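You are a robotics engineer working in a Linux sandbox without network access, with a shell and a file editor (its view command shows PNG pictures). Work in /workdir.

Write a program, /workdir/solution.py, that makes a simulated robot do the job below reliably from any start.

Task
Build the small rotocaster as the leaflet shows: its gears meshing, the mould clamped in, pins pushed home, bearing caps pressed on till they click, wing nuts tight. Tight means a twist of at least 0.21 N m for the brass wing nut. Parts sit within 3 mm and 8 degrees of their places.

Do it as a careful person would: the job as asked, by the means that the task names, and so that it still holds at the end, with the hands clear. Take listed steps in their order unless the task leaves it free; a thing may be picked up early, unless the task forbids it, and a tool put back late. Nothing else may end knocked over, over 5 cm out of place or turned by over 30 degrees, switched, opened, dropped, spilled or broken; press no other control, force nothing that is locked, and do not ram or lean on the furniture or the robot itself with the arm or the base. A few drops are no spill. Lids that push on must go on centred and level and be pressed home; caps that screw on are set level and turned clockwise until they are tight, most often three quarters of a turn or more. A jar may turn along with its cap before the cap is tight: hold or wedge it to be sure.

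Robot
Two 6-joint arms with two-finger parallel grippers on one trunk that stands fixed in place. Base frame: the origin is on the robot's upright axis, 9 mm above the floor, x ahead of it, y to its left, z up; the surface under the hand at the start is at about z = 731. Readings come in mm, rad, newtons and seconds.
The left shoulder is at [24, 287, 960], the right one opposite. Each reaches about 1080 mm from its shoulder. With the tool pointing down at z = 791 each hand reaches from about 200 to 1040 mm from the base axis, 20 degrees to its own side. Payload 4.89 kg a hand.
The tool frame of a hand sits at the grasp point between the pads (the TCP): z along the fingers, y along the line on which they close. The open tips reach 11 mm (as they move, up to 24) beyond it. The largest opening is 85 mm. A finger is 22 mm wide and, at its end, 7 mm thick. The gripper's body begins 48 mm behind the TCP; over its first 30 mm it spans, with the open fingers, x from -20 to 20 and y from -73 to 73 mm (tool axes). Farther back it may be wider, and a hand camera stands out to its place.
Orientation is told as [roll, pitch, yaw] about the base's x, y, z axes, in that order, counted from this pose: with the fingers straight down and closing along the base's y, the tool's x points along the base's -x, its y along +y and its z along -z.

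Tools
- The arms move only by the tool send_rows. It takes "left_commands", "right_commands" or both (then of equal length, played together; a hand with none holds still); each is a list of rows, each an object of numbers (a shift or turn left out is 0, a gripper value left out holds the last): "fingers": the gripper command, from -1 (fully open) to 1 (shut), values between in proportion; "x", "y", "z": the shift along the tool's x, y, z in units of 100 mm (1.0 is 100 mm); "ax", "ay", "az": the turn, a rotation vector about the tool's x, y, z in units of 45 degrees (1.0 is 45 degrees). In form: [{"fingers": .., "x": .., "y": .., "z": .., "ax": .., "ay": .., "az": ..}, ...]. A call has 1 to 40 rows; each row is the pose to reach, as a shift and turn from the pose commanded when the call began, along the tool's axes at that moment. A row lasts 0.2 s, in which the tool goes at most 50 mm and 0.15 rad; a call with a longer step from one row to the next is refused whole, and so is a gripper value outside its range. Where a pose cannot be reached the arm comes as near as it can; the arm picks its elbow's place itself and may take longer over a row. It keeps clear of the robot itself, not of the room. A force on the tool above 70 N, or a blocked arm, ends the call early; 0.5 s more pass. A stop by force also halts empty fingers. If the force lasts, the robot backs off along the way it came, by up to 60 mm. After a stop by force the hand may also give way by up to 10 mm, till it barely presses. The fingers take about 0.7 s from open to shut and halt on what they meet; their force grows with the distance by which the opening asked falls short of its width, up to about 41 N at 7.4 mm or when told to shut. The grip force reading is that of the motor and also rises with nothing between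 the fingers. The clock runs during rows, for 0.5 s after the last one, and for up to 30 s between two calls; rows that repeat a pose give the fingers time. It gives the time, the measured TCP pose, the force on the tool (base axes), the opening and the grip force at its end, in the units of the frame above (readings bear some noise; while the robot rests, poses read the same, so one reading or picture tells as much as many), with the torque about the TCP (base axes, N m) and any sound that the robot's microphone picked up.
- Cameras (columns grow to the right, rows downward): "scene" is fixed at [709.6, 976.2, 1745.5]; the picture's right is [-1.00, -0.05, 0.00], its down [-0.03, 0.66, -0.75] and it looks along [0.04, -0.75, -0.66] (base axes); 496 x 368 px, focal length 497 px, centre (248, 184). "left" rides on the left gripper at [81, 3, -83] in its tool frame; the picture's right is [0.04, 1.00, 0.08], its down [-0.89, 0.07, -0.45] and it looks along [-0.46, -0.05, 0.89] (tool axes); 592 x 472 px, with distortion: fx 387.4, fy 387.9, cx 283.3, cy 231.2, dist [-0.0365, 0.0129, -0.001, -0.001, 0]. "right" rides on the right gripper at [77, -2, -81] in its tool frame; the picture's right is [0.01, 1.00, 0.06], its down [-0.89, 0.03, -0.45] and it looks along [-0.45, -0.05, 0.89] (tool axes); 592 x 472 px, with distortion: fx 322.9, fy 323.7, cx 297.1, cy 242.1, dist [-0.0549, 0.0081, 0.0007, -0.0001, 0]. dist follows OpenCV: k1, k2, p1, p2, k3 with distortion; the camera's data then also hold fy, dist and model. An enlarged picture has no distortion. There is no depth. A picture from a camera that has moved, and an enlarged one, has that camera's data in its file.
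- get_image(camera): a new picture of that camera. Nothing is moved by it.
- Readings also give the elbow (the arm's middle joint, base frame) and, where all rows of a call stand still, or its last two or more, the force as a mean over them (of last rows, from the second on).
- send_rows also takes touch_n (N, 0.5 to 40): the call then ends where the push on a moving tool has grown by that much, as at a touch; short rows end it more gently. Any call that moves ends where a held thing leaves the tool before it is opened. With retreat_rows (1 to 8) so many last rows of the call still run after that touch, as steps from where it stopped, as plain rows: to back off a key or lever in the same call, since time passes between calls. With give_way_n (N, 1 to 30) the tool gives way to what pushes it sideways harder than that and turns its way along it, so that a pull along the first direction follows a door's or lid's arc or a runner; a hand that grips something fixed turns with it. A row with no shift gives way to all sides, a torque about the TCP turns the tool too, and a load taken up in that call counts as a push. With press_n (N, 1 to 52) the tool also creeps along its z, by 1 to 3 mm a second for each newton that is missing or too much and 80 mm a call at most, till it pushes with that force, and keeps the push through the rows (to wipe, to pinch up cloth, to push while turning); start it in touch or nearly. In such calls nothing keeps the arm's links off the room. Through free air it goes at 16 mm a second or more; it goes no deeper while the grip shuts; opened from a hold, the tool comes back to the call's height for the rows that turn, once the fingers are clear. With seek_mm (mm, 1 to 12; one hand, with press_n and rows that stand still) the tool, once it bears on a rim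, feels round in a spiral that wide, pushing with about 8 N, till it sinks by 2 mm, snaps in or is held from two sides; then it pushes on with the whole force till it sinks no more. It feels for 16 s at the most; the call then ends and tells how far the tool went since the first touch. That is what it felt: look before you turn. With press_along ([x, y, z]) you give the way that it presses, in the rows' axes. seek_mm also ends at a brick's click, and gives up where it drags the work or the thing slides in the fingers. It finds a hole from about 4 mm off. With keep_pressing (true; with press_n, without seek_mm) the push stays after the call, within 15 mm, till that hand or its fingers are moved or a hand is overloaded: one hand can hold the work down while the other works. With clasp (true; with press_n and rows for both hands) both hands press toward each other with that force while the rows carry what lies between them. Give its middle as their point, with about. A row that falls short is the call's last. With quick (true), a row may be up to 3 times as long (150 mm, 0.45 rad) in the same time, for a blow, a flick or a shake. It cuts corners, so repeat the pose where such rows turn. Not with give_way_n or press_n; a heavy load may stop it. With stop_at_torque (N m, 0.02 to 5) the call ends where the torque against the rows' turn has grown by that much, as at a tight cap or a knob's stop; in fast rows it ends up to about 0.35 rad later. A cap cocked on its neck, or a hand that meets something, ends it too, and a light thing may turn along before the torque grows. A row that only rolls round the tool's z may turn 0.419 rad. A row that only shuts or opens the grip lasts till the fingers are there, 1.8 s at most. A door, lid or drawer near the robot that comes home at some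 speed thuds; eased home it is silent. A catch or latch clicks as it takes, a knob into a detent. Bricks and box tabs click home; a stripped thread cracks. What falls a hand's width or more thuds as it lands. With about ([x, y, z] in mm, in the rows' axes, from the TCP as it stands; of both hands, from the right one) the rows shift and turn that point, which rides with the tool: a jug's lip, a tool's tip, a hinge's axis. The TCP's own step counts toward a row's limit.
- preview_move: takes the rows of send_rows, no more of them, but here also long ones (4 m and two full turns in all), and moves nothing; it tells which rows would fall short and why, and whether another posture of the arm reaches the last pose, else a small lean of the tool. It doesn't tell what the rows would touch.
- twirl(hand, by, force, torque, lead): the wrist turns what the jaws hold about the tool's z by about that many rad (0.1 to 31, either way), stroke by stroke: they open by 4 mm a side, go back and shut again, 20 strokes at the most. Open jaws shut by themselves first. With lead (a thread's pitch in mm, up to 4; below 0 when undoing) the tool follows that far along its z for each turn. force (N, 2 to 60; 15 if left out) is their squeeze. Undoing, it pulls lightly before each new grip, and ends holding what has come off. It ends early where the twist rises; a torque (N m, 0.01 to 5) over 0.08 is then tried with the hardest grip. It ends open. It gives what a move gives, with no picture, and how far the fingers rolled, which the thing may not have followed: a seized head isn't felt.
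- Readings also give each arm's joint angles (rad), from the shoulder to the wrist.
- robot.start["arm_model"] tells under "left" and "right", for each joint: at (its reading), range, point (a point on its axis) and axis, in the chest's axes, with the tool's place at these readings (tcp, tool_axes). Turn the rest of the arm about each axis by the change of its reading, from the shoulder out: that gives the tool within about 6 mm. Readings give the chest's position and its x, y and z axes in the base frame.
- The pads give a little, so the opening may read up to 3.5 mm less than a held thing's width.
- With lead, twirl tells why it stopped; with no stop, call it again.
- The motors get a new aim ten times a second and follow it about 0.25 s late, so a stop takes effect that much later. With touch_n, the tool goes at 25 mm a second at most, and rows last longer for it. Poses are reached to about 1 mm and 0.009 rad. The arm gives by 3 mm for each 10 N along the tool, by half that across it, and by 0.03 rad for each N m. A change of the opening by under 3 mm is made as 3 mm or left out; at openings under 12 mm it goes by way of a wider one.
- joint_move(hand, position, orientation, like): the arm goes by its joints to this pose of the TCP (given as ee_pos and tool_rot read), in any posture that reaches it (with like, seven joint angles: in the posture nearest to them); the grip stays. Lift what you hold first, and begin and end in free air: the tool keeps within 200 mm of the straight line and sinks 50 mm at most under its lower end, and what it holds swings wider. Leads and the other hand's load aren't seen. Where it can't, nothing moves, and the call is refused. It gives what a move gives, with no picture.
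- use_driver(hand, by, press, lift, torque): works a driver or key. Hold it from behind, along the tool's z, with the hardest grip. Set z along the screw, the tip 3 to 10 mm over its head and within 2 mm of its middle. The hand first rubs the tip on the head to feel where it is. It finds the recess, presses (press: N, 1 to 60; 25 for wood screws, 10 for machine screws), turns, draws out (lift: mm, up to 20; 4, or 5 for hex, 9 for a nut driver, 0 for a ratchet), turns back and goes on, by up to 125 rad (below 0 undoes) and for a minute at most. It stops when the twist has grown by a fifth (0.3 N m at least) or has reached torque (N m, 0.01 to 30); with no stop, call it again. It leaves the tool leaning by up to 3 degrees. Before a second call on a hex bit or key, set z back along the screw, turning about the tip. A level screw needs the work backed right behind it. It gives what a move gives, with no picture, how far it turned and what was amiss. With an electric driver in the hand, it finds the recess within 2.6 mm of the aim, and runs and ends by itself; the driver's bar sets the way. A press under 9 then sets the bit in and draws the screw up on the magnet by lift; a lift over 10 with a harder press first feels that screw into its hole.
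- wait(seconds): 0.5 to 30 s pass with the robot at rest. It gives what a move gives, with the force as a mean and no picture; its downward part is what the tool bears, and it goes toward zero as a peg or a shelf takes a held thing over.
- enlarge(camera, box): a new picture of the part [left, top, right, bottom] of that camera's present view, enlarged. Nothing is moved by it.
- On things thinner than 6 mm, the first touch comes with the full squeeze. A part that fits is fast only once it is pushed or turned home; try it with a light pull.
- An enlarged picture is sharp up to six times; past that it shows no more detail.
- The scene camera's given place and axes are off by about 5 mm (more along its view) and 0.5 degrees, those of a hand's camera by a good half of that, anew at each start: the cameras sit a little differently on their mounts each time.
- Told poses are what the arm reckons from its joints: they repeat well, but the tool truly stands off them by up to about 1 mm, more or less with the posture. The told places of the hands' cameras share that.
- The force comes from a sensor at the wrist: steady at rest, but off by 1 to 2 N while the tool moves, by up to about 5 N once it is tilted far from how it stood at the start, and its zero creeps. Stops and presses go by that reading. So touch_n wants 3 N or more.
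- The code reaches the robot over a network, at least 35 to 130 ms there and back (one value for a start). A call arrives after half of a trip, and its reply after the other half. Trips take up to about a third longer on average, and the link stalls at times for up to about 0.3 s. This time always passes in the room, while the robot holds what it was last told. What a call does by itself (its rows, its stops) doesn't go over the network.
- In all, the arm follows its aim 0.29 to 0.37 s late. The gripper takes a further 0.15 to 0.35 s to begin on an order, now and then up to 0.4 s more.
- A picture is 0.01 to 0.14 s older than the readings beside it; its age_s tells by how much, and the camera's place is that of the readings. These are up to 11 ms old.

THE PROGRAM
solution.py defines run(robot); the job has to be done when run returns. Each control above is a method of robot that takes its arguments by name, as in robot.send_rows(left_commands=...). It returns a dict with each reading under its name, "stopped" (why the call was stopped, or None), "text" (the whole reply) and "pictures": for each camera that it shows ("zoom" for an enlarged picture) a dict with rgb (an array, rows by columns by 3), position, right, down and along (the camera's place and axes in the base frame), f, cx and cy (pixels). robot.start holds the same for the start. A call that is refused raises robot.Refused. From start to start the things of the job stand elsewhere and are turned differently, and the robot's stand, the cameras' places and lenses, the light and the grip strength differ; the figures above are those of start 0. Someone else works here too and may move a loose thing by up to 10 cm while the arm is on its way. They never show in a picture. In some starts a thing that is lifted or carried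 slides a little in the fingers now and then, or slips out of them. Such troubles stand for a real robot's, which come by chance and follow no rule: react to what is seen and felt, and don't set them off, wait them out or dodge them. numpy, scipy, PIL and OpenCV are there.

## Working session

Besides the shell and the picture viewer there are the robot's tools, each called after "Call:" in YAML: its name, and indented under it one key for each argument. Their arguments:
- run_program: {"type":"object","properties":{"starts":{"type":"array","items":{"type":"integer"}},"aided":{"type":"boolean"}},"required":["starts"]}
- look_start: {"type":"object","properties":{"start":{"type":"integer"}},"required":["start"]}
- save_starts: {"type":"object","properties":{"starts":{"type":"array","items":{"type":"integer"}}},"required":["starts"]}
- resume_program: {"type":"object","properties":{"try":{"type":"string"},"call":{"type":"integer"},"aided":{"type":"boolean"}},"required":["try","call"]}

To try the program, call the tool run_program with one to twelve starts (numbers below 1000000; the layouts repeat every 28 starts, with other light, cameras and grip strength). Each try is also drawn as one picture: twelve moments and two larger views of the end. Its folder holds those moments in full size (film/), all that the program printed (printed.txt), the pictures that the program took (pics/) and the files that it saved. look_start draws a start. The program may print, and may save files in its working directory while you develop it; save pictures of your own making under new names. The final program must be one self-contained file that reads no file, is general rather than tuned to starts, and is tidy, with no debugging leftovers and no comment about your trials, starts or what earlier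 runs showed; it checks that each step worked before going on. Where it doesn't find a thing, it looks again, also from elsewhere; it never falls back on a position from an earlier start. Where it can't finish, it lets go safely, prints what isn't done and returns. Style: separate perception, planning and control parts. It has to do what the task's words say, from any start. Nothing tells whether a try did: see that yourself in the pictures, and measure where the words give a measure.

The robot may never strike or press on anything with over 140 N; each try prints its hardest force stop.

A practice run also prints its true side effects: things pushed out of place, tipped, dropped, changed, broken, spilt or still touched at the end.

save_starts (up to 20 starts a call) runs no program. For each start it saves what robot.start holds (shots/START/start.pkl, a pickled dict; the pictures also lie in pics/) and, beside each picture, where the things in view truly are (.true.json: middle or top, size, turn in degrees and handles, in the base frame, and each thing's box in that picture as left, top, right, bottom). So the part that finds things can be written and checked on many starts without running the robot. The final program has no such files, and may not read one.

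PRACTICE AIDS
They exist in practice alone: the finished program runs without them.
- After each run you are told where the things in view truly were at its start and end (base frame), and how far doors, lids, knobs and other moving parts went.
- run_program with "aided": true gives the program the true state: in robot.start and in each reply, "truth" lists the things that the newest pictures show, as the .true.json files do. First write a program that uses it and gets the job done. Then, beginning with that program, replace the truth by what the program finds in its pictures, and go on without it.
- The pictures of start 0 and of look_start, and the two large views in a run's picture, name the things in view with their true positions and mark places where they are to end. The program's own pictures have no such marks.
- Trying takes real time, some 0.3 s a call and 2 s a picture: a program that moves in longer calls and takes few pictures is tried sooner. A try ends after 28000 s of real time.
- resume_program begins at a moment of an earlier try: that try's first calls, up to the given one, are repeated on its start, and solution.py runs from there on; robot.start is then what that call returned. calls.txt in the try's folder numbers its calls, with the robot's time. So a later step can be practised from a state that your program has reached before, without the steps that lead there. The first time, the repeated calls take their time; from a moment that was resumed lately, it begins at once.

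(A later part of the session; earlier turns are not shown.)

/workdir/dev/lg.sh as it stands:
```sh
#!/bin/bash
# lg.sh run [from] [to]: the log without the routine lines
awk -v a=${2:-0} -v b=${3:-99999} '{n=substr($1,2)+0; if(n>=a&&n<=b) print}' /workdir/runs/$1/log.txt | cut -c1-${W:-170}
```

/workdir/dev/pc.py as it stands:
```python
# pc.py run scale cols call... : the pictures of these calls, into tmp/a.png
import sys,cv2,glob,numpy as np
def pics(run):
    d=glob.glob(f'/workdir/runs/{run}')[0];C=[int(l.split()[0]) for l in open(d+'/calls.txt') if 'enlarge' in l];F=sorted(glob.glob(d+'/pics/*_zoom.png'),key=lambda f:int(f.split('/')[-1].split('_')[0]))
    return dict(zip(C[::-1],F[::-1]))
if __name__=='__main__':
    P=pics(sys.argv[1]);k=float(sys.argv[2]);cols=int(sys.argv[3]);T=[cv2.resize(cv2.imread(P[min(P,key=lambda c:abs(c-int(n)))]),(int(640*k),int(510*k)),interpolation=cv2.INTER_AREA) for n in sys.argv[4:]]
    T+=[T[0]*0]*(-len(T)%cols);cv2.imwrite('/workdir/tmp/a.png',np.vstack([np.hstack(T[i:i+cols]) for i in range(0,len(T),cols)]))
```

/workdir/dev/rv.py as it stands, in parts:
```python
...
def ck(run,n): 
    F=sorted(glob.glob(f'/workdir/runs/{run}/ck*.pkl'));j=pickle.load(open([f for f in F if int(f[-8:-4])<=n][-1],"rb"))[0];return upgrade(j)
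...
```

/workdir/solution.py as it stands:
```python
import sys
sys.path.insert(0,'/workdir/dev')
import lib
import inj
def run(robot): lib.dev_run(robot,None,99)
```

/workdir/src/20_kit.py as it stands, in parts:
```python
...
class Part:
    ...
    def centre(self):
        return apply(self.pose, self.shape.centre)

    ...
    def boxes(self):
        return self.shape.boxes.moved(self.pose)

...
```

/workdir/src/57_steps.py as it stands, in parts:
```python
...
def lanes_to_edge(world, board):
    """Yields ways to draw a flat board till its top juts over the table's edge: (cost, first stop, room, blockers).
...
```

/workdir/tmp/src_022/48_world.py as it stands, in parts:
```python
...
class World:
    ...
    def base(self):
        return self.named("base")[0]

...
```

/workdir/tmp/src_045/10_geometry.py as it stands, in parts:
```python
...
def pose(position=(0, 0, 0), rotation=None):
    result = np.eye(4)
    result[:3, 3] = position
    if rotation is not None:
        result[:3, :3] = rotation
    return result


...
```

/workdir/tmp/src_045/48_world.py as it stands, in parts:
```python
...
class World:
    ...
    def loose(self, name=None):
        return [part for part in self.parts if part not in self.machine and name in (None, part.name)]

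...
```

```bash
cd /workdir; cat src/70*
```

```text
# ======================================================================================================================
# Control: taking parts, setting them down and fitting them in
# ======================================================================================================================

HOVER = 6.0
MOST_WEIGHT = 11.0
CAP_FORCE = 55.0
NUT_TWIST = 0.48
NUT_PITCH = 1.0
NUT_TURNS = 3.3
NUT_OPENING = 40.0


class Handler(Scout):
    """Moves parts about on the table."""

    def reach_for(self, transfer):
        """Takes the hand to the part, once a close look has shown that it is still there. Tells if it touched early."""
        arm, part, grasp = transfer.arm, transfer.part, transfer.grasp
        self.make_room(arm, transfer.pick.tool)
        self.travel(arm, backed_off(transfer.pick.tool, APPROACH), transfer.pick.opening)
        self.world.confirm(part, arm.look(part.corners, 20))
        moved = difference(part.pose, transfer.pick.frame, grasp.points)
        if norm(moved[:3]) > 3 or norm(moved[3:]) > 0.1:
            raise Setback(f"the {part.name} has shifted")
        tool = grasp.tools(part.pose, skewed=True)
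        return bool(arm.steer(backed_off(tool, 35), rest=0) or arm.move(tool, touch_n=8))

    def grip(self, transfer):
        arm, part, grasp = transfer.arm, transfer.part, transfer.grasp
        if not self.reach_for(transfer):
            arm.set_fingers(0)
            trace("grip", part.name, arm.hand, arm.width - grasp.widths, transfer.cost, grasp.costs, np.arccos(-0.99999 * arm.tool[2, 2]) / DEG)
            if grasp.widths - 3 < arm.width < grasp.skewed_widths + 2:
                part.pose = arm.tool @ inverse(grasp.frames)
                return arm.take(part)
        self.release(arm, max(transfer.pick.opening, arm.width + 6))
        if part in self.world.loose():
            self.world.forget(part)
        raise Setback(f"the fingers didn't close properly on the {part.name}")

    def carry(self, transfer, lead):
        """Takes the part to where its way into its new place begins."""
        arm, part = transfer.arm, transfer.part
        self.grip(transfer)
        if not all(arm.draw(way, MOST_WEIGHT) for way in (way_from_under(self.world, arm), LIFT * Z) if way.any()):
            self.release(arm, transfer.pick.opening)
            self.world.forget(part)
            raise Setback(f"the {part.name} is caught on something")
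        self.make_room(arm, transfer.put.tool)
        self.travel(arm, shifted(transfer.put.tool, lead))

    def back_off(self, arm):
        arm.move(within_reach(arm.model, backed_off(arm.aim, APPROACH)), rest=2)
        arm.aim = arm.tool

    def release(self, arm, opening):
        arm.held = None
        if arm.width < opening - 1:
            arm.set_fingers(opening)
        self.back_off(arm)

    def set_down(self, arm, station):
        """Lowers the held part, which may have slid in the fingers, till it touches the table, and lets go."""
        part = arm.held
        if not arm.steer(shifted(station.tool, 16 * Z), rest=0, touch_n=5):
            arm.shift(-18 * Z, 2, touch_n=4)
        self.release(arm, station.opening)
        part.pose = station.frame
        if abs(part.pose[2, 2]) < 0.999:
            return self.world.forget(part)
        self.world.confirm(part, arm.look(part.corners, 20))

    def move_aside(self, transfer):
        self.world.moved.append(transfer.part.name)
        self.carry(transfer, LIFT * Z)
        self.set_down(transfer.arm, transfer.put)

    def put_away(self, arm):
        """Sets what the arm holds down on a free spot."""
        if not (station := resting_station(self.world, arm, arm.held, inverse(arm.hold), arm.width)):
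            raise Setback(f"there is no place to set the {arm.held.name} down")
        self.travel(arm, shifted(station.tool, LIFT * Z))
        self.set_down(arm, station)

    def free_hands(self):
        for arm in self.arms:
            if arm.held:
                self.put_away(arm)
            if arm.dropped:
                trace("dropped", arm.dropped.name, arm.dropped.centre - Z * self.world.floor)
                if arm.dropped is not self.world.base:
                    self.world.forget(arm.dropped)
                arm.dropped = None
                self.back_off(arm)

    def slide(self, transfer):
        """Draws a part over the table to its new place."""
        arm, part = transfer.arm, transfer.part
        self.park(arm.other)
        self.grip(transfer)
        stopped = arm.move(shifted(transfer.put.tool, Z), 8, touch_n=30)
        self.release(arm, transfer.put.opening)
        self.world.confirm(part, arm.look())
        if stopped:
            self.inspect()
            raise Setback(f"the {part.name} met something on its way")

    def wipe(self, transfer):
        """Draws a part over the table under the finger tips. It has to be looked for afterwards."""
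        arm, part = transfer.arm, transfer.part
        self.world.moved.append(part.name)
        self.world.works_at_edge |= part.name == "rest"
        self.park(arm.other)
        if self.reach_for(transfer) or arm.shift(-30 * Z, 2, touch_n=4):
            goal = shifted(transfer.put.tool, arm.way_left(transfer.put.tool, -Z) * Z)
            arm.move(goal, 8, press_n=8, press_along=(-Z @ arm.aim[:3, :3]).tolist())
            trace("wiped", difference(arm.tool, goal), arm.force)
            arm.aim, part.pose = arm.tool, transfer.put.frame
        self.back_off(arm)
        self.world.forget(part)


class Fitter(Handler):
    """Builds parts onto the machine. While one hand brings a part, the other's camera watches from the side."""

    def watch(self, arm, part, seat):
        host = self.world.host(seat)
        worth = measuring_worth(self.world, arm, [part, host], seat.mouth(host))
        if not self.face(arm.other, seat.mouth(host), 260, worth):
            raise Setback(f"the {seat.name}'s seat can't be watched")

    def measure(self, arm, part, seat):
        """Finds the part, held or in its seat, and the machine in both hands' views. Tells whether that went well."""
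        host = self.world.host(seat)
        points = np.r_[part.corners, part.at(seat.frame(host)).corners]
        own, other = arm.look(points), arm.other.look(points)
        trace("dump", self.world, part, arm.tool if arm.held else SEATS.index(seat), own, other)
        guesses = guesses_in_hand(part, arm.tool) if arm.held else guesses_in_seat(part, seat, host)
        return self.world.measure(part, guesses, own, other)

    def home(self, arm, seat):
        """The tool's pose with the held part home."""
        return arm.held.nearest_pose(seat.poses(arm.held, self.world.host(seat))) @ inverse(arm.hold)

    def line_up(self, arm, seat):
        """Brings the held part right before its seat, and gives the tool's pose with the part home."""
        part, host = arm.held, self.world.host(seat)
        self.watch(arm, part, seat)
        for count in range(4):
            if not self.measure(arm, part, seat):
                raise Setback(f"the {part.name} and its seat weren't seen well")
            arm.take(part)
            home, way = self.home(arm, seat), seat.direction(host)
            goal = shifted(home, -way * (seat.depth * host.scale + HOVER))
            if not has_room(self.world, arm, home):
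                raise Setback(f"the {part.name} has slid too far in the fingers")
            nose = apply(inverse(home) @ seat.frame(host), np.multiply(seat.nose, host.scale))
            off = difference(arm.tool, goal, nose)
            trace("line up", off[:3], off[3:] / DEG)
            if count and norm(cross(off[:3], way)) < 0.45 and norm(off[3:]) < 0.01 + 0.5 / part.shape.radius:
                break
            arm.settle(goal, nose, way)
        return home

    @contextmanager
    def touching(self, arm, station, outward, force=None):
        """Keeps the arm's finger tips right before a station, or pressed on there, if they can get to it."""
        if station and self.try_travel(arm, shifted(station.tool, LIFT * outward), station.opening):
            arm.steer(shifted(station.tool, 1.5 * outward), 6)
            if force:
                arm.press(-outward, force, keep_pressing=True)
            if force: trace("touching", arm.force)
            yield
            if force: trace("touched", arm.force)
            arm.steer(shifted(arm.tool, LIFT * outward), rest=0)
        else:
            if force or station: trace("not touching", bool(station))
            yield

    def braced(self, transfer):
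        """Keeps the other arm's finger tips right behind the machine, if the seat has a backing."""
        station = transfer.seat.backing and bracing(self.world, transfer)
        return self.touching(transfer.arm.other, station, transfer.seat.direction(self.world.host(transfer.seat)))

    def enter(self, arm, seat, home, may_seek):
        """Takes the held part into its seat, if need be feeling round for it. Tells whether it is past the rim."""
        way, depth = seat.direction(self.world.host(seat)), seat.depth * self.world.scale
        arm.advance(home, way, 1 if seat.name == "crank" else 2.5, touch_n=6)
        trace("in", difference(arm.tool, home)[:3])
        if arm.way_left(home, way) < (depth + 3 if seat.name == "wing nut" else depth - min(5, depth / 2)):
            return True
        if may_seek and seat.name != "wing nut":
            arm.press(way, 10, seek_mm=4)
            arm.align(home, way)
            return self.enter(arm, seat, home, False)
        return False

    def make_fast(self, arm, seat, home):
        """Brings a part that has gone in home.

        A nut gets only a few turns between two looks, since one that runs too deep tips the clamp bar.
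        """
        way = seat.direction(self.world.host(seat))
        if seat.name.endswith("cap"):
            self.click(arm, home, way)
        elif seat.name == "wing nut":
            self.park(arm.other)
            self.screw(arm, seat, 2 * np.pi * min(NUT_TURNS, (arm.way_left(home, way) - 0.6) / NUT_PITCH))
        else:
            if seat.name == "pin" or arm.way_left(home, way) > 0.8:
                arm.push(home, way, 12)
            if arm.way_left(home, way) > 1.5:
                arm.push(home, way, 50 if seat.backing else 25)

    def click(self, arm, home, way):
        """Presses the held cap on till it clicks. One that stays silent is tried with a light pull.

        If that takes it off although it was right down, it is the wrong way up.
        """
        if arm.push(home, way, CAP_FORCE, until="snap"):
            return
        cap, was_down = arm.held, arm.way_left(home, way) < 0.5
        if arm.draw(-LIFT * way, 5):
            if was_down:
                cap.pose = cap.turned(cap.pose, UPSIDE_DOWN)
                arm.take(cap)
            raise Setback(f"the {cap.name} doesn't click")

    def screw(self, arm, seat, angle):
        """Turns the held nut on by an angle, in strokes of half a turn. Ends where it is tight, and tells whether."""
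        nut, stud = arm.held, seat.frame(self.world.host(seat))[:3, 3]
        if nut.pose[2, 3] - stud[2] > 4:
            arm.shift(-2 * Z)
            angles = np.arange(0, max(0.1, ROLL_LIMIT - 0.1 - arm.roll), 0.13)
            arm.follow([nudged(arm.aim, np.r_[0, 0, 0, -step * Z], stud) for step in angles])
            angle -= angles[-1]
        arm.held, centred = None, np.r_[nut.centre[:2], stud[2] + 2 + tip_reach(arm.width)]
        arm.set_fingers(NUT_OPENING)
        arm.steer(arm.model.tool(centred, -Z, arm.roll))
        stopped = is_tight = False
        while angle > 0.3 and not is_tight:
            if arm.roll > ROLL_LIMIT - 1:
                arm.set_fingers(NUT_OPENING)
                arm.spin(-np.pi, 0.4)
            if arm.width > NUT_OPENING - 5:
                arm.set_fingers(0)
            if arm.width < 10:
                break
            before = arm.roll
            is_tight = stopped and self.tighten(arm)
            if not is_tight:
                stopped = arm.spin(min(angle, ROLL_LIMIT - 0.1 - arm.roll), 0.3, stop_at_torque=0.08)
            angle -= max(arm.roll - before, 0.3)
        nut.pose = pose(stud, arm.tool[:3, :3] @ UPSIDE_DOWN @ turn(0.4 * bool(is_tight) * Z))
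        arm.set_fingers(NUT_OPENING)
        return bool(is_tight)

    def tighten(self, arm):
        """Turns on in small steps. The pads slip on the hub of a seated nut till they meet its wings."""
        twists = []
        for count in range(18):
            arm.spin(0.035, 0.035, rest=1)
            twists.append(arm.torque[2])
            if twists[-1] > NUT_TWIST or count > 3 and max(twists[-3:]) < 0.045:
                break
        trace("twists", np.array(twists))
        return twists[-1] > NUT_TWIST

    def check_seated(self, arm, part, seat, leeway=1):
        """Looks how the part that the arm has let go sits, and counts it as built on if it is home."""
        world, host = self.world, self.world.host(seat)
        world.built.pop(seat, None)
        if not arm.other.faces(seat.mouth(host)):
            self.watch(arm, part, seat)
        if not self.measure(arm, part, seat):
            world.forget(part)
            raise Setback(f"the {part.name} wasn't seen in its seat")
        trace("seated", part.name, seat.offset(part, host)[:3], seat.offset(part, host)[3:] / DEG)
        if not seat.holds(part, host, leeway):
            raise Setback(f"the {part.name} isn't home")
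        world.built[seat] = part

    def insert(self, transfer, may_seek):
        """Lines the held part up and tells whether it went in. If so it is made fast and let go."""
        arm, seat = transfer.arm, transfer.seat
        home = self.line_up(arm, seat)
        before = arm.tool
        with self.braced(transfer):
            if has_entered := self.enter(arm, seat, home, may_seek):
                self.make_fast(arm, seat, home)
                self.release(arm, transfer.put.opening)
            else:
                arm.steer(before, 5)
        return has_entered

    def fit_in(self, transfer):
        """Takes the part to its seat and makes it fast there. Failing that, it is drawn back the way it came."""
        arm, seat = transfer.arm, transfer.seat
        self.carry(transfer, -seat.direction(self.world.host(seat)) * (seat.depth + 20))
        start = arm.tool
        try:
            if not any(self.insert(transfer, may_seek=count or seat.backing) for count in range(3)):
                raise Setback(f"the {seat.name} didn't go in")
        finally:
            if arm.held:
                arm.steer(start, 5, touch_n=20)
        self.check_seated(arm, transfer.part, seat)

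    def finish(self, transfer):
        """Grips a part that has gone part of the way into its seat, and brings it home."""
        arm, seat = transfer.arm, transfer.seat
        self.travel(arm, backed_off(transfer.pick.tool, APPROACH), transfer.pick.opening)
        with self.braced(transfer):
            self.grip(transfer)
            home = self.home(arm, seat)
            if seat.name != "wing nut" and not seat.backing:
                arm.align(home, -Z)
            self.make_fast(arm, seat, home)
            self.release(arm, transfer.pick.opening)
        self.check_seated(arm, transfer.part, seat)

    def ease_over(self, transfer, way):
        """Shifts a part of the machine, with all that is built onto it, within its play."""
        arm = transfer.arm
        self.grip(transfer)
        goal = shifted(arm.tool, way)
        arm.steer(goal, 2)
        arm.shift(difference(goal, arm.tool)[:3] @ unit(way) * unit(way), 2, rest=2)
        trace("eased", way, difference(goal, arm.tool)[:3], arm.force)
        self.release(arm, transfer.pick.opening)
        for part in self.world.load_of(transfer.part)[1:]:
            part.pose = shifted(part.pose, way)

    def turn_tight(self, transfer):
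        """Turns a nut that has been run down till it is tight. The other hand keeps the machine from turning along."""
        arm = transfer.arm
        self.park(arm.other)
        self.travel(arm, backed_off(transfer.pick.tool, APPROACH), transfer.pick.opening)
        with self.touching(arm.other, holding_down(self.world, transfer), Z, 10):
            self.grip(transfer)
            is_tight = self.screw(arm, transfer.seat, 40)
            self.release(arm, NUT_OPENING)
        self.check_seated(arm, transfer.part, transfer.seat, leeway=2)
        if not is_tight:
            raise Setback("a wing nut didn't get tight")
```

```bash
cd /workdir; cat dev/sol.sh; cat dev/t3.py; W=170 dev/lg.sh 045_start171 380 620 | cut -c1-170 | head -120
```

```text
#!/bin/bash
# usage: sol.sh [stop] [runs/NNN_startX/ckNNNN.pkl] ; freezes a copy of src so that editing can go on
R=None; [ -n "$2" ] && R="'/workdir/$2'"
cat > /workdir/solution.py <<F
import sys
sys.path.insert(0,'/workdir/dev')
import lib
$3
def run(robot): lib.dev_run(robot,$R,${1:-99})
F
from rv import *
run,n=sys.argv[1],int(sys.argv[2])
j=ck(run,n);w=j.world
seat=[s for s in SEATS if s not in w.built][0]
for k in range(6):
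    t0=time.time();t=next_transfer(w,j.arms,seat)
    if not t: print('none',time.time()-t0);break
    print(t.part.name,t.arm.hand,t.is_pressed,t.seat and t.seat.name,t.pick.tool[:3,3],t.pick.tool[:3,2],t.put.frame[:3,3],t.put.frame[2,:3],round(time.time()-t0))
    t.part.pose=t.put.frame;w.works_at_edge|=t.is_pressed and t.part.name=="rest"
    if t.seat: break
[380] review short cap 0.9 0.53 1.32
[380] review pin 0.73 0.69 2.44
[380] review pin 0.75 0.81 3.6
[380] review wing nut 0.72 0.65 6.78
[380] machine 0.5 4 [-0.16 -0.14  0.   -0.    0.    0.01]
[386] machine 0.9 958 [-0.64  0.69 -0.    0.   -0.   -0.01]
[386] review inner frame 0.74 1.91 1.3
[386] review mould 0.8 1.34 1.83
[386] review clamp bar 0.94 1.48 1.43
[386] review long cap 0.84 1.25 1.69
[386] review rest 0.17 1.88 4.94
[386] gone rest 0.17 1.88
[386] review long cap 0.82 1.46 1.89
[386] review rest 0.84 1.34 0.67
[386] review upright 0.79 1.44 1.11
[386] spot wing nut 0.59 1.74 [ 736.15 -379.18  754.92]
[392] stray wing nut 0.5 1.89 [ 736.31 -379.74    5.33] [ 0.13 -0.88 -0.47] True
[398] machine 0.85 443 [ 0.51  0.06  0.01 -0.   -0.   -0.  ]
[398] review inner frame 0.76 2.16 1.26
[398] review mould 0.77 1.67 2.15
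[398] review clamp bar 0.97 1.49 1.34
[398] review long cap 0.82 1.52 1.38
[398] review long cap 0.85 1.52 1.81
[398] review rest 0.78 1.1 1.22
[398] review wing nut 0.58 1.85 1.13
[398] spot rest 0.88 1.5 [ 836.46 -436.22  757.65]
[404] stray rest 0.87 1.44 [ 836.92 -436.77    8.28] [ 1.   -0.01  0.01] True
[406] confirm long cap 0.83
[409] grip long cap right 0.07 4.08 1.83 30.2
[410] drawn [-0.37  0.23  0.69] False
[416] confirm long cap 0.9
[416] == built 2 t 756 real 801
[418] review short cap 0.87 0.53 1.46
[418] review pin 0.72 0.69 2.53
[418] review pin 0.8 0.78 3.67
[418] review wing nut 0.72 0.65 4.89
[418] machine 0.38 4 [0. 0. 0. 0. 0. 0.]
[420] confirm mould 0.81
[423] grip mould right -0.07 1.17 0.0 30.03
[424] drawn [-0.43  0.6   2.06] False
[430] confirm mould 0.82
[430] == built 2 t 789 real 836
[432] review mould 0.9 0.58 1.87
[432] review short cap 0.87 0.53 1.39
[432] review pin 0.72 0.69 2.77
[432] review pin 0.78 0.81 3.52
[432] review wing nut 0.71 0.65 4.79
[432] machine 0.38 4 [0. 0. 0. 0. 0. 0.]
[434] confirm clamp bar 0.96
[437] grip clamp bar right -0.13 1.56 1.17 0.36
[438] drawn [-0.34 -0.12  0.66] False
[444] confirm clamp bar 0.96
[444] == built 2 t 814 real 858
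[446] review short cap 0.9 0.53 1.33
[446] review pin 0.79 0.68 2.8
[446] review pin 0.78 0.78 3.97
[446] review wing nut 0.69 0.64 5.67
[446] machine 0.5 4 [-0.2  -0.18  0.   -0.    0.    0.02]
[448] confirm long cap 0.93
[451] grip long cap right -0.1 3.45 1.8 20.0
[452] drawn [-0.08 -0.02  1.  ] False
[458] confirm long cap 0.92
[458] == built 2 t 847 real 889
[460] review short cap 0.88 0.53 1.35
[460] review pin 0.77 0.68 2.97
[460] review pin 0.79 0.79 4.22
[460] review wing nut 0.77 0.64 10.37
[460] machine 0.89 138 [-1.31 -0.01  0.    0.   -0.   -0.01]
[462] confirm long cap 0.88
[465] grip long cap right 0.07 0.92 0.83 0.35
[466] drawn [-0.3  -0.07  0.49] False
[472] confirm long cap 0.88
[472] == built 2 t 871 real 907
[474] review short cap 0.9 0.52 1.35
[474] review pin 0.77 0.68 3.16
[474] review pin 0.76 0.78 3.28
[474] review wing nut 0.74 0.65 4.84
[474] machine 0.5 4 [ 0.08  0.1   0.    0.   -0.   -0.  ]
[476] confirm long cap 0.84
[479] grip long cap right 0.07 0.91 0.83 0.48
[480] drawn [0.03 0.15 0.72] False
[486] confirm long cap 0.85
[486] == built 2 t 899 real 932
[488] review short cap 0.86 0.53 1.37
[488] review pin 0.71 0.69 3.32
[488] review pin 0.77 0.81 3.55
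[488] review wing nut 0.74 0.65 4.36
[488] machine 0.91 39 [-0.36 -0.1  -0.    0.   -0.    0.  ]
[490] confirm long cap 0.86
[493] grip long cap right -0.13 0.91 0.83 0.35
[494] drawn [0.13 0.1  0.69] False
[500] confirm long cap 0.85
[500] == built 2 t 921 real 951
[502] review short cap 0.89 0.53 1.35
[502] review pin 0.77 0.69 2.68
[502] review pin 0.77 0.81 3.85
[502] review wing nut 0.75 0.65 5.62
[502] machine 0.5 4 [ 0.13  0.15  0.   -0.    0.   -0.01]
[504] confirm long cap 0.86
[507] grip long cap right -0.13 0.91 0.83 0.4
[508] drawn [-0.08  0.61  0.65] False
[514] confirm long cap 0.84
[514] == built 2 t 948 real 976
[516] review short cap 0.9 0.53 1.42
[516] review pin 0.74 0.69 2.55
[516] review pin 0.78 0.81 3.52
[516] review wing nut 0.72 0.64 4.4
[516] machine 0.9 38 [ 0.41 -0.38 -0.    0.   -0.    0.  ]
[518] confirm long cap 0.86
[521] grip long cap right -0.13 0.91 0.83 0.4
[522] drawn [ 0.35 -0.23  0.44] False
[528] confirm long cap 0.88
[528] == built 2 t 971 real 993
[530] review short cap 0.88 0.53 1.32
[530] review pin 0.76 0.69 2.66
[530] review pin 0.78 0.81 2.91
[530] review wing nut 0.75 0.65 4.72
[530] machine 0.5 4 [ 0.02  0.05  0.    0.   -0.    0.  ]
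[532] confirm long cap 0.85
[535] grip long cap right -0.13 0.91 0.83 0.35
```

```bash
cd /workdir; cat src/48*
```

```text
# ======================================================================================================================
# Perception: what is known of the table and the parts on it
# ======================================================================================================================

WORK_AREA = (np.array([430.0, -1000]), np.array([1350.0, 1000]))


class World:
    """The table and the parts.

    The machine is the base and the parts that have been built into their seats. The site is where it is to stand.
    Lost parts are kept as they were last known. The lane is room that is being cleared.
    """

    def __init__(self, cameras, views):
        heights = []
        for camera in cameras:
            learn_colours(camera, views)
            specks, colours = calibrate(camera, views)
            heights.extend(specks[likeness(colours, camera, "table") > 0.5, 2])
        self.table = TableMap(WORK_AREA, np.percentile(heights, 22), views, [])
        self.base = base = find_base(np.percentile(heights, 22), self.table, views)
        base.pose = max(base.same_poses(base.pose), key=lambda frame: frame[1, 0])
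        self.floor, self.site, self.works_at_edge = base.pose[2, 3], base.pose, False
        self.parts, self.built, self.moved, self.lost, self.lane = [base], {}, [], [], []
        self.add_standing(views)
        guesses = [Guess([part], (5, 5, 3, 1e-5, 1e-5, 0.1)) for part in self.parts]
        fit(guesses, views, self.parts, (3, 2, 2, 1.5, 1.2, 1), scale_doubt=0.01,
            cameras={camera: (2, 2, 2, 0.004, 0.004, 0.004) for camera in cameras})
        self.floor = np.median([-part.boxes.reach(-Z) for part in self.parts])
        self.add_standing(views)
        self.table = TableMap(WORK_AREA, self.floor, views, self.parts)

    @property
    def scale(self):
        return self.base.scale

    @property
    def machine(self):
        return [self.base, *self.built.values()]

    def loose(self, name=None):
        return [part for part in self.parts if part not in self.machine and name in (None, part.name)]

    def besides(self, *parts):
        return [part for part in self.parts if part not in parts]

    def missing(self):
        """The names of the parts whose places aren't known, once for each."""
        names = [part.name for part in self.parts]
        return [name for name, kind in KIT.items() for _ in range(kind.count - names.count(name))]

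    def host(self, seat):
        """The part of the machine that bears the seat; of two alike, the one that was built on in the same turn."""
        hosts = [self.built.get(other) for other in SEATS if other.name == seat.host] or [self.base]
        return hosts[[other for other in SEATS if other.name == seat.name].index(seat) % len(hosts)]

    def entered_host(self, part):
        """The part of the machine into whose seat the part has gone, if only part of the way, or None."""
        hosts = [(seat, self.host(seat)) for seat in SEATS if seat.name == part.name]
        return next((host for seat, host in hosts if host and seat.guides(part, host)), None)

    def obstacles(self, without=(), with_table=True):
        """Boxes round all things. The room before the table is kept out of too, till it is needed."""
        table = Boxes.of([box((0 if self.works_at_edge else -450, 900), 2400, (-100, 0))])
        table = table.moved(shifted(self.table.edge, -100 * Z * (not with_table)))
        return Boxes.join([table, *self.table.strangers, *(part.boxes for part in self.besides(*without))])

    def has_room_for(self, part):
        """Whether the part is over the table and doesn't reach into a known one."""
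        points = apply(part.pose, part.shape.faces[0] - 1.5 * part.shape.faces[1])
        inside = [other.shape.contains(apply(inverse(other.pose), points)) for other in self.parts]
        return self.table.holds(part.centre) and np.any([*inside, points[:, 2] < self.floor - 2], 0).mean() < 0.08

    def forget(self, part):
        self.parts.remove(part)
        self.built = {seat: other for seat, other in self.built.items() if other is not part}
        self.lost.insert(0, part)

    def forget_strays(self):
        """Forgets the parts that have fallen over or lie at the base, so that they are looked for anew."""
        for part in self.loose():
            if (not part.is_upright or part.boxes.gap(self.base.boxes) < 8) and not self.entered_host(part):
                self.forget(part)

    def add_standing(self, views):
        """Adds those of the missing parts that stand upright on the table."""
        for name in dict.fromkeys(self.missing()):
            blank, count = Part(name, self.scale, np.eye(4)), self.missing().count(name)
            for quality, part in find_standing(blank, count, self.floor, self.table, views, self.parts):
                if quality > LEAST_QUALITY and self.has_room_for(part) and name in self.missing():
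                    self.parts.append(part)

    def spot(self, name, views, place):
        """What looks most like a missing part round a place, in any attitude, or None."""
        blank, area = Part(name, self.scale, np.eye(4)), (place[:2] - 260, place[:2] + 260)
        shape, clues = blank.shape, [Clues(view, self, self.parts) for view in views]
        frames = likely_poses(shape, random_poses(shape, clues, area, self.floor), clues, self.floor)
        frames = [*likely_poses(shape, varied(shape, frames, CUBE_TURNS), clues, self.floor), *frames]
        frames = [frame for frame in frames if self.table.holds(blank.at(frame).centre)] or frames
        frames += [lost.pose for lost in self.lost if lost.name == name]
        quality, _, part = best_free_fit(blank, frames, views, self.parts, self.floor)
        trace("spot", name, quality, _, part.centre, views, [part])
        return part if quality > 0.8 * LEAST_QUALITY else None

    def add_stray(self, part, views):
        """Adds a spotted part if close views bear it out. A part that it seems to have knocked aside is forgotten."""
        quality, _, part = best_free_fit(part, [part.pose], views, self.parts, self.floor)
        for other in self.besides(self.base):
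            if (quality > 2 * LEAST_QUALITY and other.boxes.gap(part.boxes, 1) < -3 and not self.is_locked_in(other)
                    and fitted_freely(other, views, [part, *self.besides(other)], self.floor)[0] < 0.6 * quality):
                self.forget(other)
        trace("stray", part.name, quality, _, part.centre - self.floor * Z, part.pose[2, :3], self.has_room_for(part), views, [part])
        if quality > 1.2 * LEAST_QUALITY and self.has_room_for(part):
            last = next((lost for lost in self.lost if lost.name == part.name), part.at(np.eye(4)))
            part.pose = last.nearest_pose(part.lookalike_poses(part.pose))
            self.parts.append(part)
            self.table.strangers = [boxes for boxes in self.table.strangers
                                    if norm(boxes.corners - part.centre).max() > part.shape.radius + 110
                                    or boxes.gap(part.boxes, 1) > 0]

    def straighten(self):
        """Takes out of the machine's measured poses what the play in its seats can't account for."""
        offsets = {seat: seat.offset(self.built[seat], self.host(seat)).clip(np.negative(seat.play), seat.play)
                   for seat in SEATS if seat in self.built and self.host(seat)}
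        yaw = np.arctan2(self.base.pose[1, 0], self.base.pose[0, 0])
        self.base.pose = pose(np.r_[self.base.pose[:2, 3], self.floor], turn(yaw * Z))
        for seat, off in offsets.items():
            self.built[seat].pose = seat.frame(self.host(seat)) @ small_pose(off)

    def load_of(self, host):
        """A part of the machine with all that is built onto it."""
        return [host] + [load for seat, part in self.built.items() if self.host(seat) is host
                         for load in self.load_of(part)]

    def fit_as_one(self, parts, frames, views, doubt, spans):
        """Fits parts that move as one from poses of the first, till one is good enough. Gives the best guess."""
        best, most = None, -np.inf
        for frame in frames:
            guess = Guess([part.at(frame @ inverse(parts[0].pose) @ part.pose) for part in parts], doubt, frame[:3, :3])
            fit([guess], views, self.besides(*parts) + guess.parts, spans, self.floor)
            score = guess.evidence - 0.5 * norm(guess.parts[0].corners - parts[0].corners).max()
            best, most = (guess, score) if score > most else (best, most)
            if best.agreement > 0.72 or most == 0:
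                break
        if best.agreement > 0.45:
            for part, seen in zip(parts, best.parts):
                part.pose = seen.pose
        return best

    def likely_bases(self, views):
        """Yields the base's pose, and then the poses round about that the views speak for."""
        yield self.base.pose
        places = [(inverse(self.base.pose) @ part.pose, solid) for part in self.machine for solid in part.shape.solids]
        whole = Shape([replace(solid, centre=apply(frame, solid.centre), axes=frame[:3, :3] @ solid.axes)
                       for frame, solid in places if not solid.is_rod], spacing=8)
        steps = DICE.normal(0, (100, 100, 0, 0, 0, 0.5), (5000, 6)) * DICE.random((5000, 1))
        frames = varied(whole, [self.base.pose], turns(steps[:, 3:]), steps[:, :3])
        clues = [Clues(view, self, self.loose()) for view in views]
        yield from likely_poses(whole, frames, clues, self.floor - 1, (1, 1, 0, 0, 0, 0.5))

    def follow_frames(self, views):
        """Finds how each frame, with all that is built onto it, has moved within its play."""
        for seat, part in self.built.items():
            if part.name.endswith("frame"):
                steps = [share * step for step in np.diag(seat.play) for share in (-0.7, 0.7, -1.4, 1.4)]
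                starts = [part.pose] + [part.pose @ small_pose(step) for step in steps]
                self.fit_as_one(self.load_of(part), starts, views, seat.play, (2, 1.5, 1))

    def locate_machine(self, views):
        """Fits the machine as a whole, with what is on its way in. Tells whether it was found, or is hardly in view."""
        entering = {part: (host, inverse(host.pose) @ part.pose)
                    for part in self.loose() if (host := self.entered_host(part))}
        self.straighten()
        trace("mark", self.base.pose)
        found = self.fit_as_one([*self.machine, *entering], self.likely_bases(views), views, LEVEL_DOUBT,
                                np.geomspace(8, 1.5, 6))
        trace("machine", found.agreement, found.sought, difference(self.base.pose, Counted.mark))
        self.follow_frames(views)
        for part, (host, place) in entering.items():
            part.pose = host.pose @ place
        return found.agreement > 0.45 or found.sought < 150

    def recheck(self, part, views):
        """Forgets a part if the views show that it is gone. Gives its new pose if they show well that it has moved."""
        quality, shown, seen = fitted_freely(part, views, self.besides(part), self.floor)
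        moved = norm(seen.corners - part.corners).mean()
        if shown > 0.5: trace("review", part.name, quality, shown, moved)
        if shown > 0.5 and quality < 0.6 * LEAST_QUALITY:
            trace("gone", part.name, quality, shown, views, [part])
            self.forget(part)
        return seen.pose if shown > 0.8 and quality > 1.5 * LEAST_QUALITY and moved > 3 else None

    def is_locked_in(self, part):
        """Whether the part is kept in its seat by one that was built on later."""
        later = self.machine[self.machine.index(part) + 1:] if part in self.machine else []
        return any(other.boxes.gap(part.boxes, 2) < 1.5 for other in later)

    def review(self, views):
        """Brings all that is known up to date with good views."""
        if not self.locate_machine(views):
            raise Setback("the machine isn't where it was")
        for part in self.loose() + self.machine[:0:-1]:
            if not self.is_locked_in(part) and (frame := self.recheck(part, views)) is not None:
                part.pose = frame
                self.built = {seat: other for seat, other in self.built.items()
                              if other is not part or not self.host(seat) or seat.holds(part, self.host(seat), 1.5)}

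    def confirm(self, part, view):
        """Fits a part that hasn't been tipped to a close view. A loose one that it doesn't show is forgotten."""
        if part in self.machine or self.entered_host(part):
            if not self.locate_machine([view]) and part is self.base:
                raise Setback("the base isn't where it was")
            return
        quality, seen = fitted_nearby(part, [view], self.besides(part))
        trace("confirm", part.name, quality, [view], [seen])
        if quality < LEAST_QUALITY:
            self.forget(part)
            raise Setback(f"the {part.name} isn't where it was")
        part.pose = seen.pose

    def measure(self, part, guesses, own, other):
        """Fits the machine and a part at it to both hands' views, and tells whether both were seen well.

        The arms differ a little on where things are, so the other hand's camera may shift for this once.
        """
        views, camera = [own, other], other.camera
        self.straighten()
        before = {known: known.pose for known in self.parts}
        for is_retry in (False, True):
            other.camera = replace(camera)
            cameras = {other.camera: (1, 1, 1, 0.002, 0.002, 0.002)}
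            if is_retry:
                self.locate_machine(views)
            machine = Guess(self.machine, (3, 3, 1, 0.003, 0.003, 0.02))
            fit([machine], views, self.parts, np.geomspace(3 if is_retry else 8, 1.5, 6), self.floor, cameras)
            if machine.agreement > 0.7:
                break
        self.follow_frames(views)
        part.pose = best_guess(guesses, views, self.besides(part), self.floor)
        guess = Guess([part], (1, 1, 1, 0.02, 0.02, 0.02))
        rest = [Guess([known], (0.5, 0.5, 0.5, 0.005, 0.005, 0.005)) for known in self.machine]
        fit([guess, *rest], views, self.parts, (1.5, 1.5, 1.2, 1, 0.8, 0.6), self.floor, cameras)
        trace("measure" + "!" * is_retry, round(100 * machine.agreement), *[f"{g.parts[0].name[0]}{g.agreement * 100:.0f}" for g in [guess, *rest] if g.sought > 20 or g is guess], views, [part, *self.machine])
        if guess.agreement > 0.45 and sum(known.evidence for known in rest) > 0:
            return True
        for known, frame in before.items():
            known.pose = frame
        return False
```

```bash
cd /workdir/dev; export OMP_NUM_THREADS=1 OPENBLAS_NUM_THREADS=1; ls ../runs/045_start171/ck04* ../runs/045_start171/ck05*; cat > t2.py <<'E'
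from rv import *
run,n=sys.argv[1],int(sys.argv[2])
j=ck(run,n);w=j.world
for p in w.loose(): print(p.name,p.centre-Z*w.floor,p.pose[2,:3].round(2),round(p.boxes.gap(w.base.boxes)))
print(w.base.pose[:3,3],w.table.edge[:3,3],w.moved)
for b in w.loose("rest"):
    L=sorted(lanes_to_edge(w,b),key=lambda e:e[0])
    print('board',b.centre,len(L))
    for c,stop,lane,bl in L[:10]: print(round(c,2),stop[:3,3],[(p.name,p.centre[:2].round()) for p in bl])
E
python3 t2.py 045_start171 472 & python3 t3.py 045_start171 472 > /tmp/o3; wait; cat /tmp/o3
```

```text
../runs/045_start171/ck0416.pkl
../runs/045_start171/ck0430.pkl
../runs/045_start171/ck0444.pkl
../runs/045_start171/ck0458.pkl
../runs/045_start171/ck0472.pkl
../runs/045_start171/ck0486.pkl
../runs/045_start171/ck0500.pkl
../runs/045_start171/ck0514.pkl
../runs/045_start171/ck0528.pkl
../runs/045_start171/ck0542.pkl
../runs/045_start171/ck0556.pkl
../runs/045_start171/ck0570.pkl
../runs/045_start171/ck0584.pkl
../runs/045_start171/ck0598.pkl
inner frame [ 759.57 -599.2    34.3 ] [-0. -0.  1.] 30
outer frame [871.56 264.19  16.4 ] [0. 0. 1.] 30
mould [1009.95 -649.5    22.1 ] [ 0. -0.  1.] 30
clamp bar [ 885.17 -649.3     5.77] [0. 0. 1.] 30
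crank [935.42 398.9   10.72] [-0. -0.  1.] 30
long cap [1035.72 -298.67    7.69] [0. 0. 1.] 30
short cap [951.2  487.91   7.85] [ 0. -0.  1.] 30
short cap [760.11 399.4    7.69] [-0.  0.  1.] 30
pin [685.33 150.94   8.65] [0. 0. 1.] 30
pin [684.89 350.39   8.65] [-0. -0.  1.] 30
wing nut [754.79 499.09   7.18] [0. 0. 1.] 30
long cap [ 885.61 -550.34    7.69] [ 0. -0.  1.] 30
rest [ 927.54 -317.78    7.89] [-1.    0.    0.01] 4
wing nut [ 736.31 -379.74    5.33] [-0.13  0.88 -0.47] 30
rest [ 836.92 -436.77    8.28] [ 1.    0.01 -0.01] 30
[761.74 -98.15 749.57] [640.   -50.   749.57] ['inner frame', 'clamp bar', 'pin', 'pin', 'long cap', 'long cap', 'short cap', 'wing nut', 'clamp bar', 'mould', 'long cap', 'long cap', 'long cap', 'mould', 'clamp bar', 'long cap', 'long cap']
board [ 927.54 -317.78  757.46] 11
6.03 [ 921.25 -429.74  757.14] [('rest', array([ 837., -437.])), ('wing nut', array([ 736., -380.]))]
8.03 [ 921.02 -459.74  757.14] [('rest', array([ 837., -437.])), ('wing nut', array([ 736., -380.]))]
8.16 [ 920.79 -489.74  757.14] [('rest', array([ 837., -437.])), ('wing nut', array([ 736., -380.]))]
12.15 [ 920.56 -519.74  757.14] [('inner frame', array([ 760., -599.])), ('rest', array([ 837., -437.])), ('wing nut', array([ 736., -380.]))]
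12.51 [ 920.1  -579.74  757.14] [('inner frame', array([ 760., -599.])), ('rest', array([ 837., -437.])), ('long cap', array([ 886., -550.]))]
12.76 [ 978.45 -498.17  757.14] [('inner frame', array([ 760., -599.])), ('rest', array([ 837., -437.])), ('long cap', array([ 886., -550.]))]
12.89 [ 978.22 -528.17  757.14] [('inner frame', array([ 760., -599.])), ('rest', array([ 837., -437.])), ('long cap', array([ 886., -550.]))]
13.45 [ 920.33 -549.74  757.14] [('inner frame', array([ 760., -599.])), ('rest', array([ 837., -437.])), ('long cap', array([ 886., -550.])), ('wing nut', array([ 736., -380.]))]
14.27 [ 919.87 -609.74  757.14] [('inner frame', array([ 760., -599.])), ('rest', array([ 837., -437.])), ('mould', array([1010., -649.])), ('long cap', array([ 886., -550.]))]
15.0 [ 978.68 -468.17  757.14] [('inner frame', array([ 760., -599.])), ('rest', array([ 837., -437.])), ('long cap', array([1036., -299.])), ('long cap', array([ 886., -550.])), ('wing nut', array([ 736., -380.]))]
board [ 836.92 -436.77  757.85] 21
2.06 [ 707.79 -375.77  758.28] [('wing nut', array([ 736., -380.]))]
4.06 [ 707.33 -435.77  758.28] [('wing nut', array([ 736., -380.]))]
4.06 [ 707.33 -435.77  758.28] [('wing nut', array([ 736., -380.]))]
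4.06 [ 707.33 -435.77  758.28] [('wing nut', array([ 736., -380.]))]
4.06 [ 707.56 -405.77  758.28] [('wing nut', array([ 736., -380.]))]
5.03 [ 889.11 -369.09  758.28] [('rest', array([ 928., -318.])), ('wing nut', array([ 736., -380.]))]
5.03 [ 889.67 -377.17  758.28] [('rest', array([ 928., -318.])), ('wing nut', array([ 736., -380.]))]
6.91 [ 888.88 -399.09  758.28] [('rest', array([ 928., -318.])), ('wing nut', array([ 736., -380.]))]
6.91 [ 889.44 -407.17  758.28] [('rest', array([ 928., -318.])), ('wing nut', array([ 736., -380.]))]
7.93 [ 706.87 -495.77  758.28] [('inner frame', array([ 760., -599.])), ('wing nut', array([ 736., -380.]))]
long cap right False None [ 885.61 -550.34  771.16] [ 0.  0. -1.] [ 685.   -350.    749.57] [0. 0. 1.] 5
long cap right False None [ 685.   -350.    771.16] [ 0.  0. -1.] [ 885.   -550.    749.57] [0. 0. 1.] 0
long cap right False None [ 885.   -550.    771.16] [ 0.  0. -1.] [ 685.   -350.    749.57] [0. 0. 1.] 4
long cap right False None [ 685.   -350.    771.16] [ 0.  0. -1.] [ 885.   -550.    749.57] [0. 0. 1.] 1
long cap right False None [ 885.   -550.    771.16] [ 0.  0. -1.] [ 685.   -350.    749.57] [0. 0. 1.] 4
long cap right False None [ 685.   -350.    771.16] [ 0.  0. -1.] [ 885.   -550.    749.57] [0. 0. 1.] 1
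```

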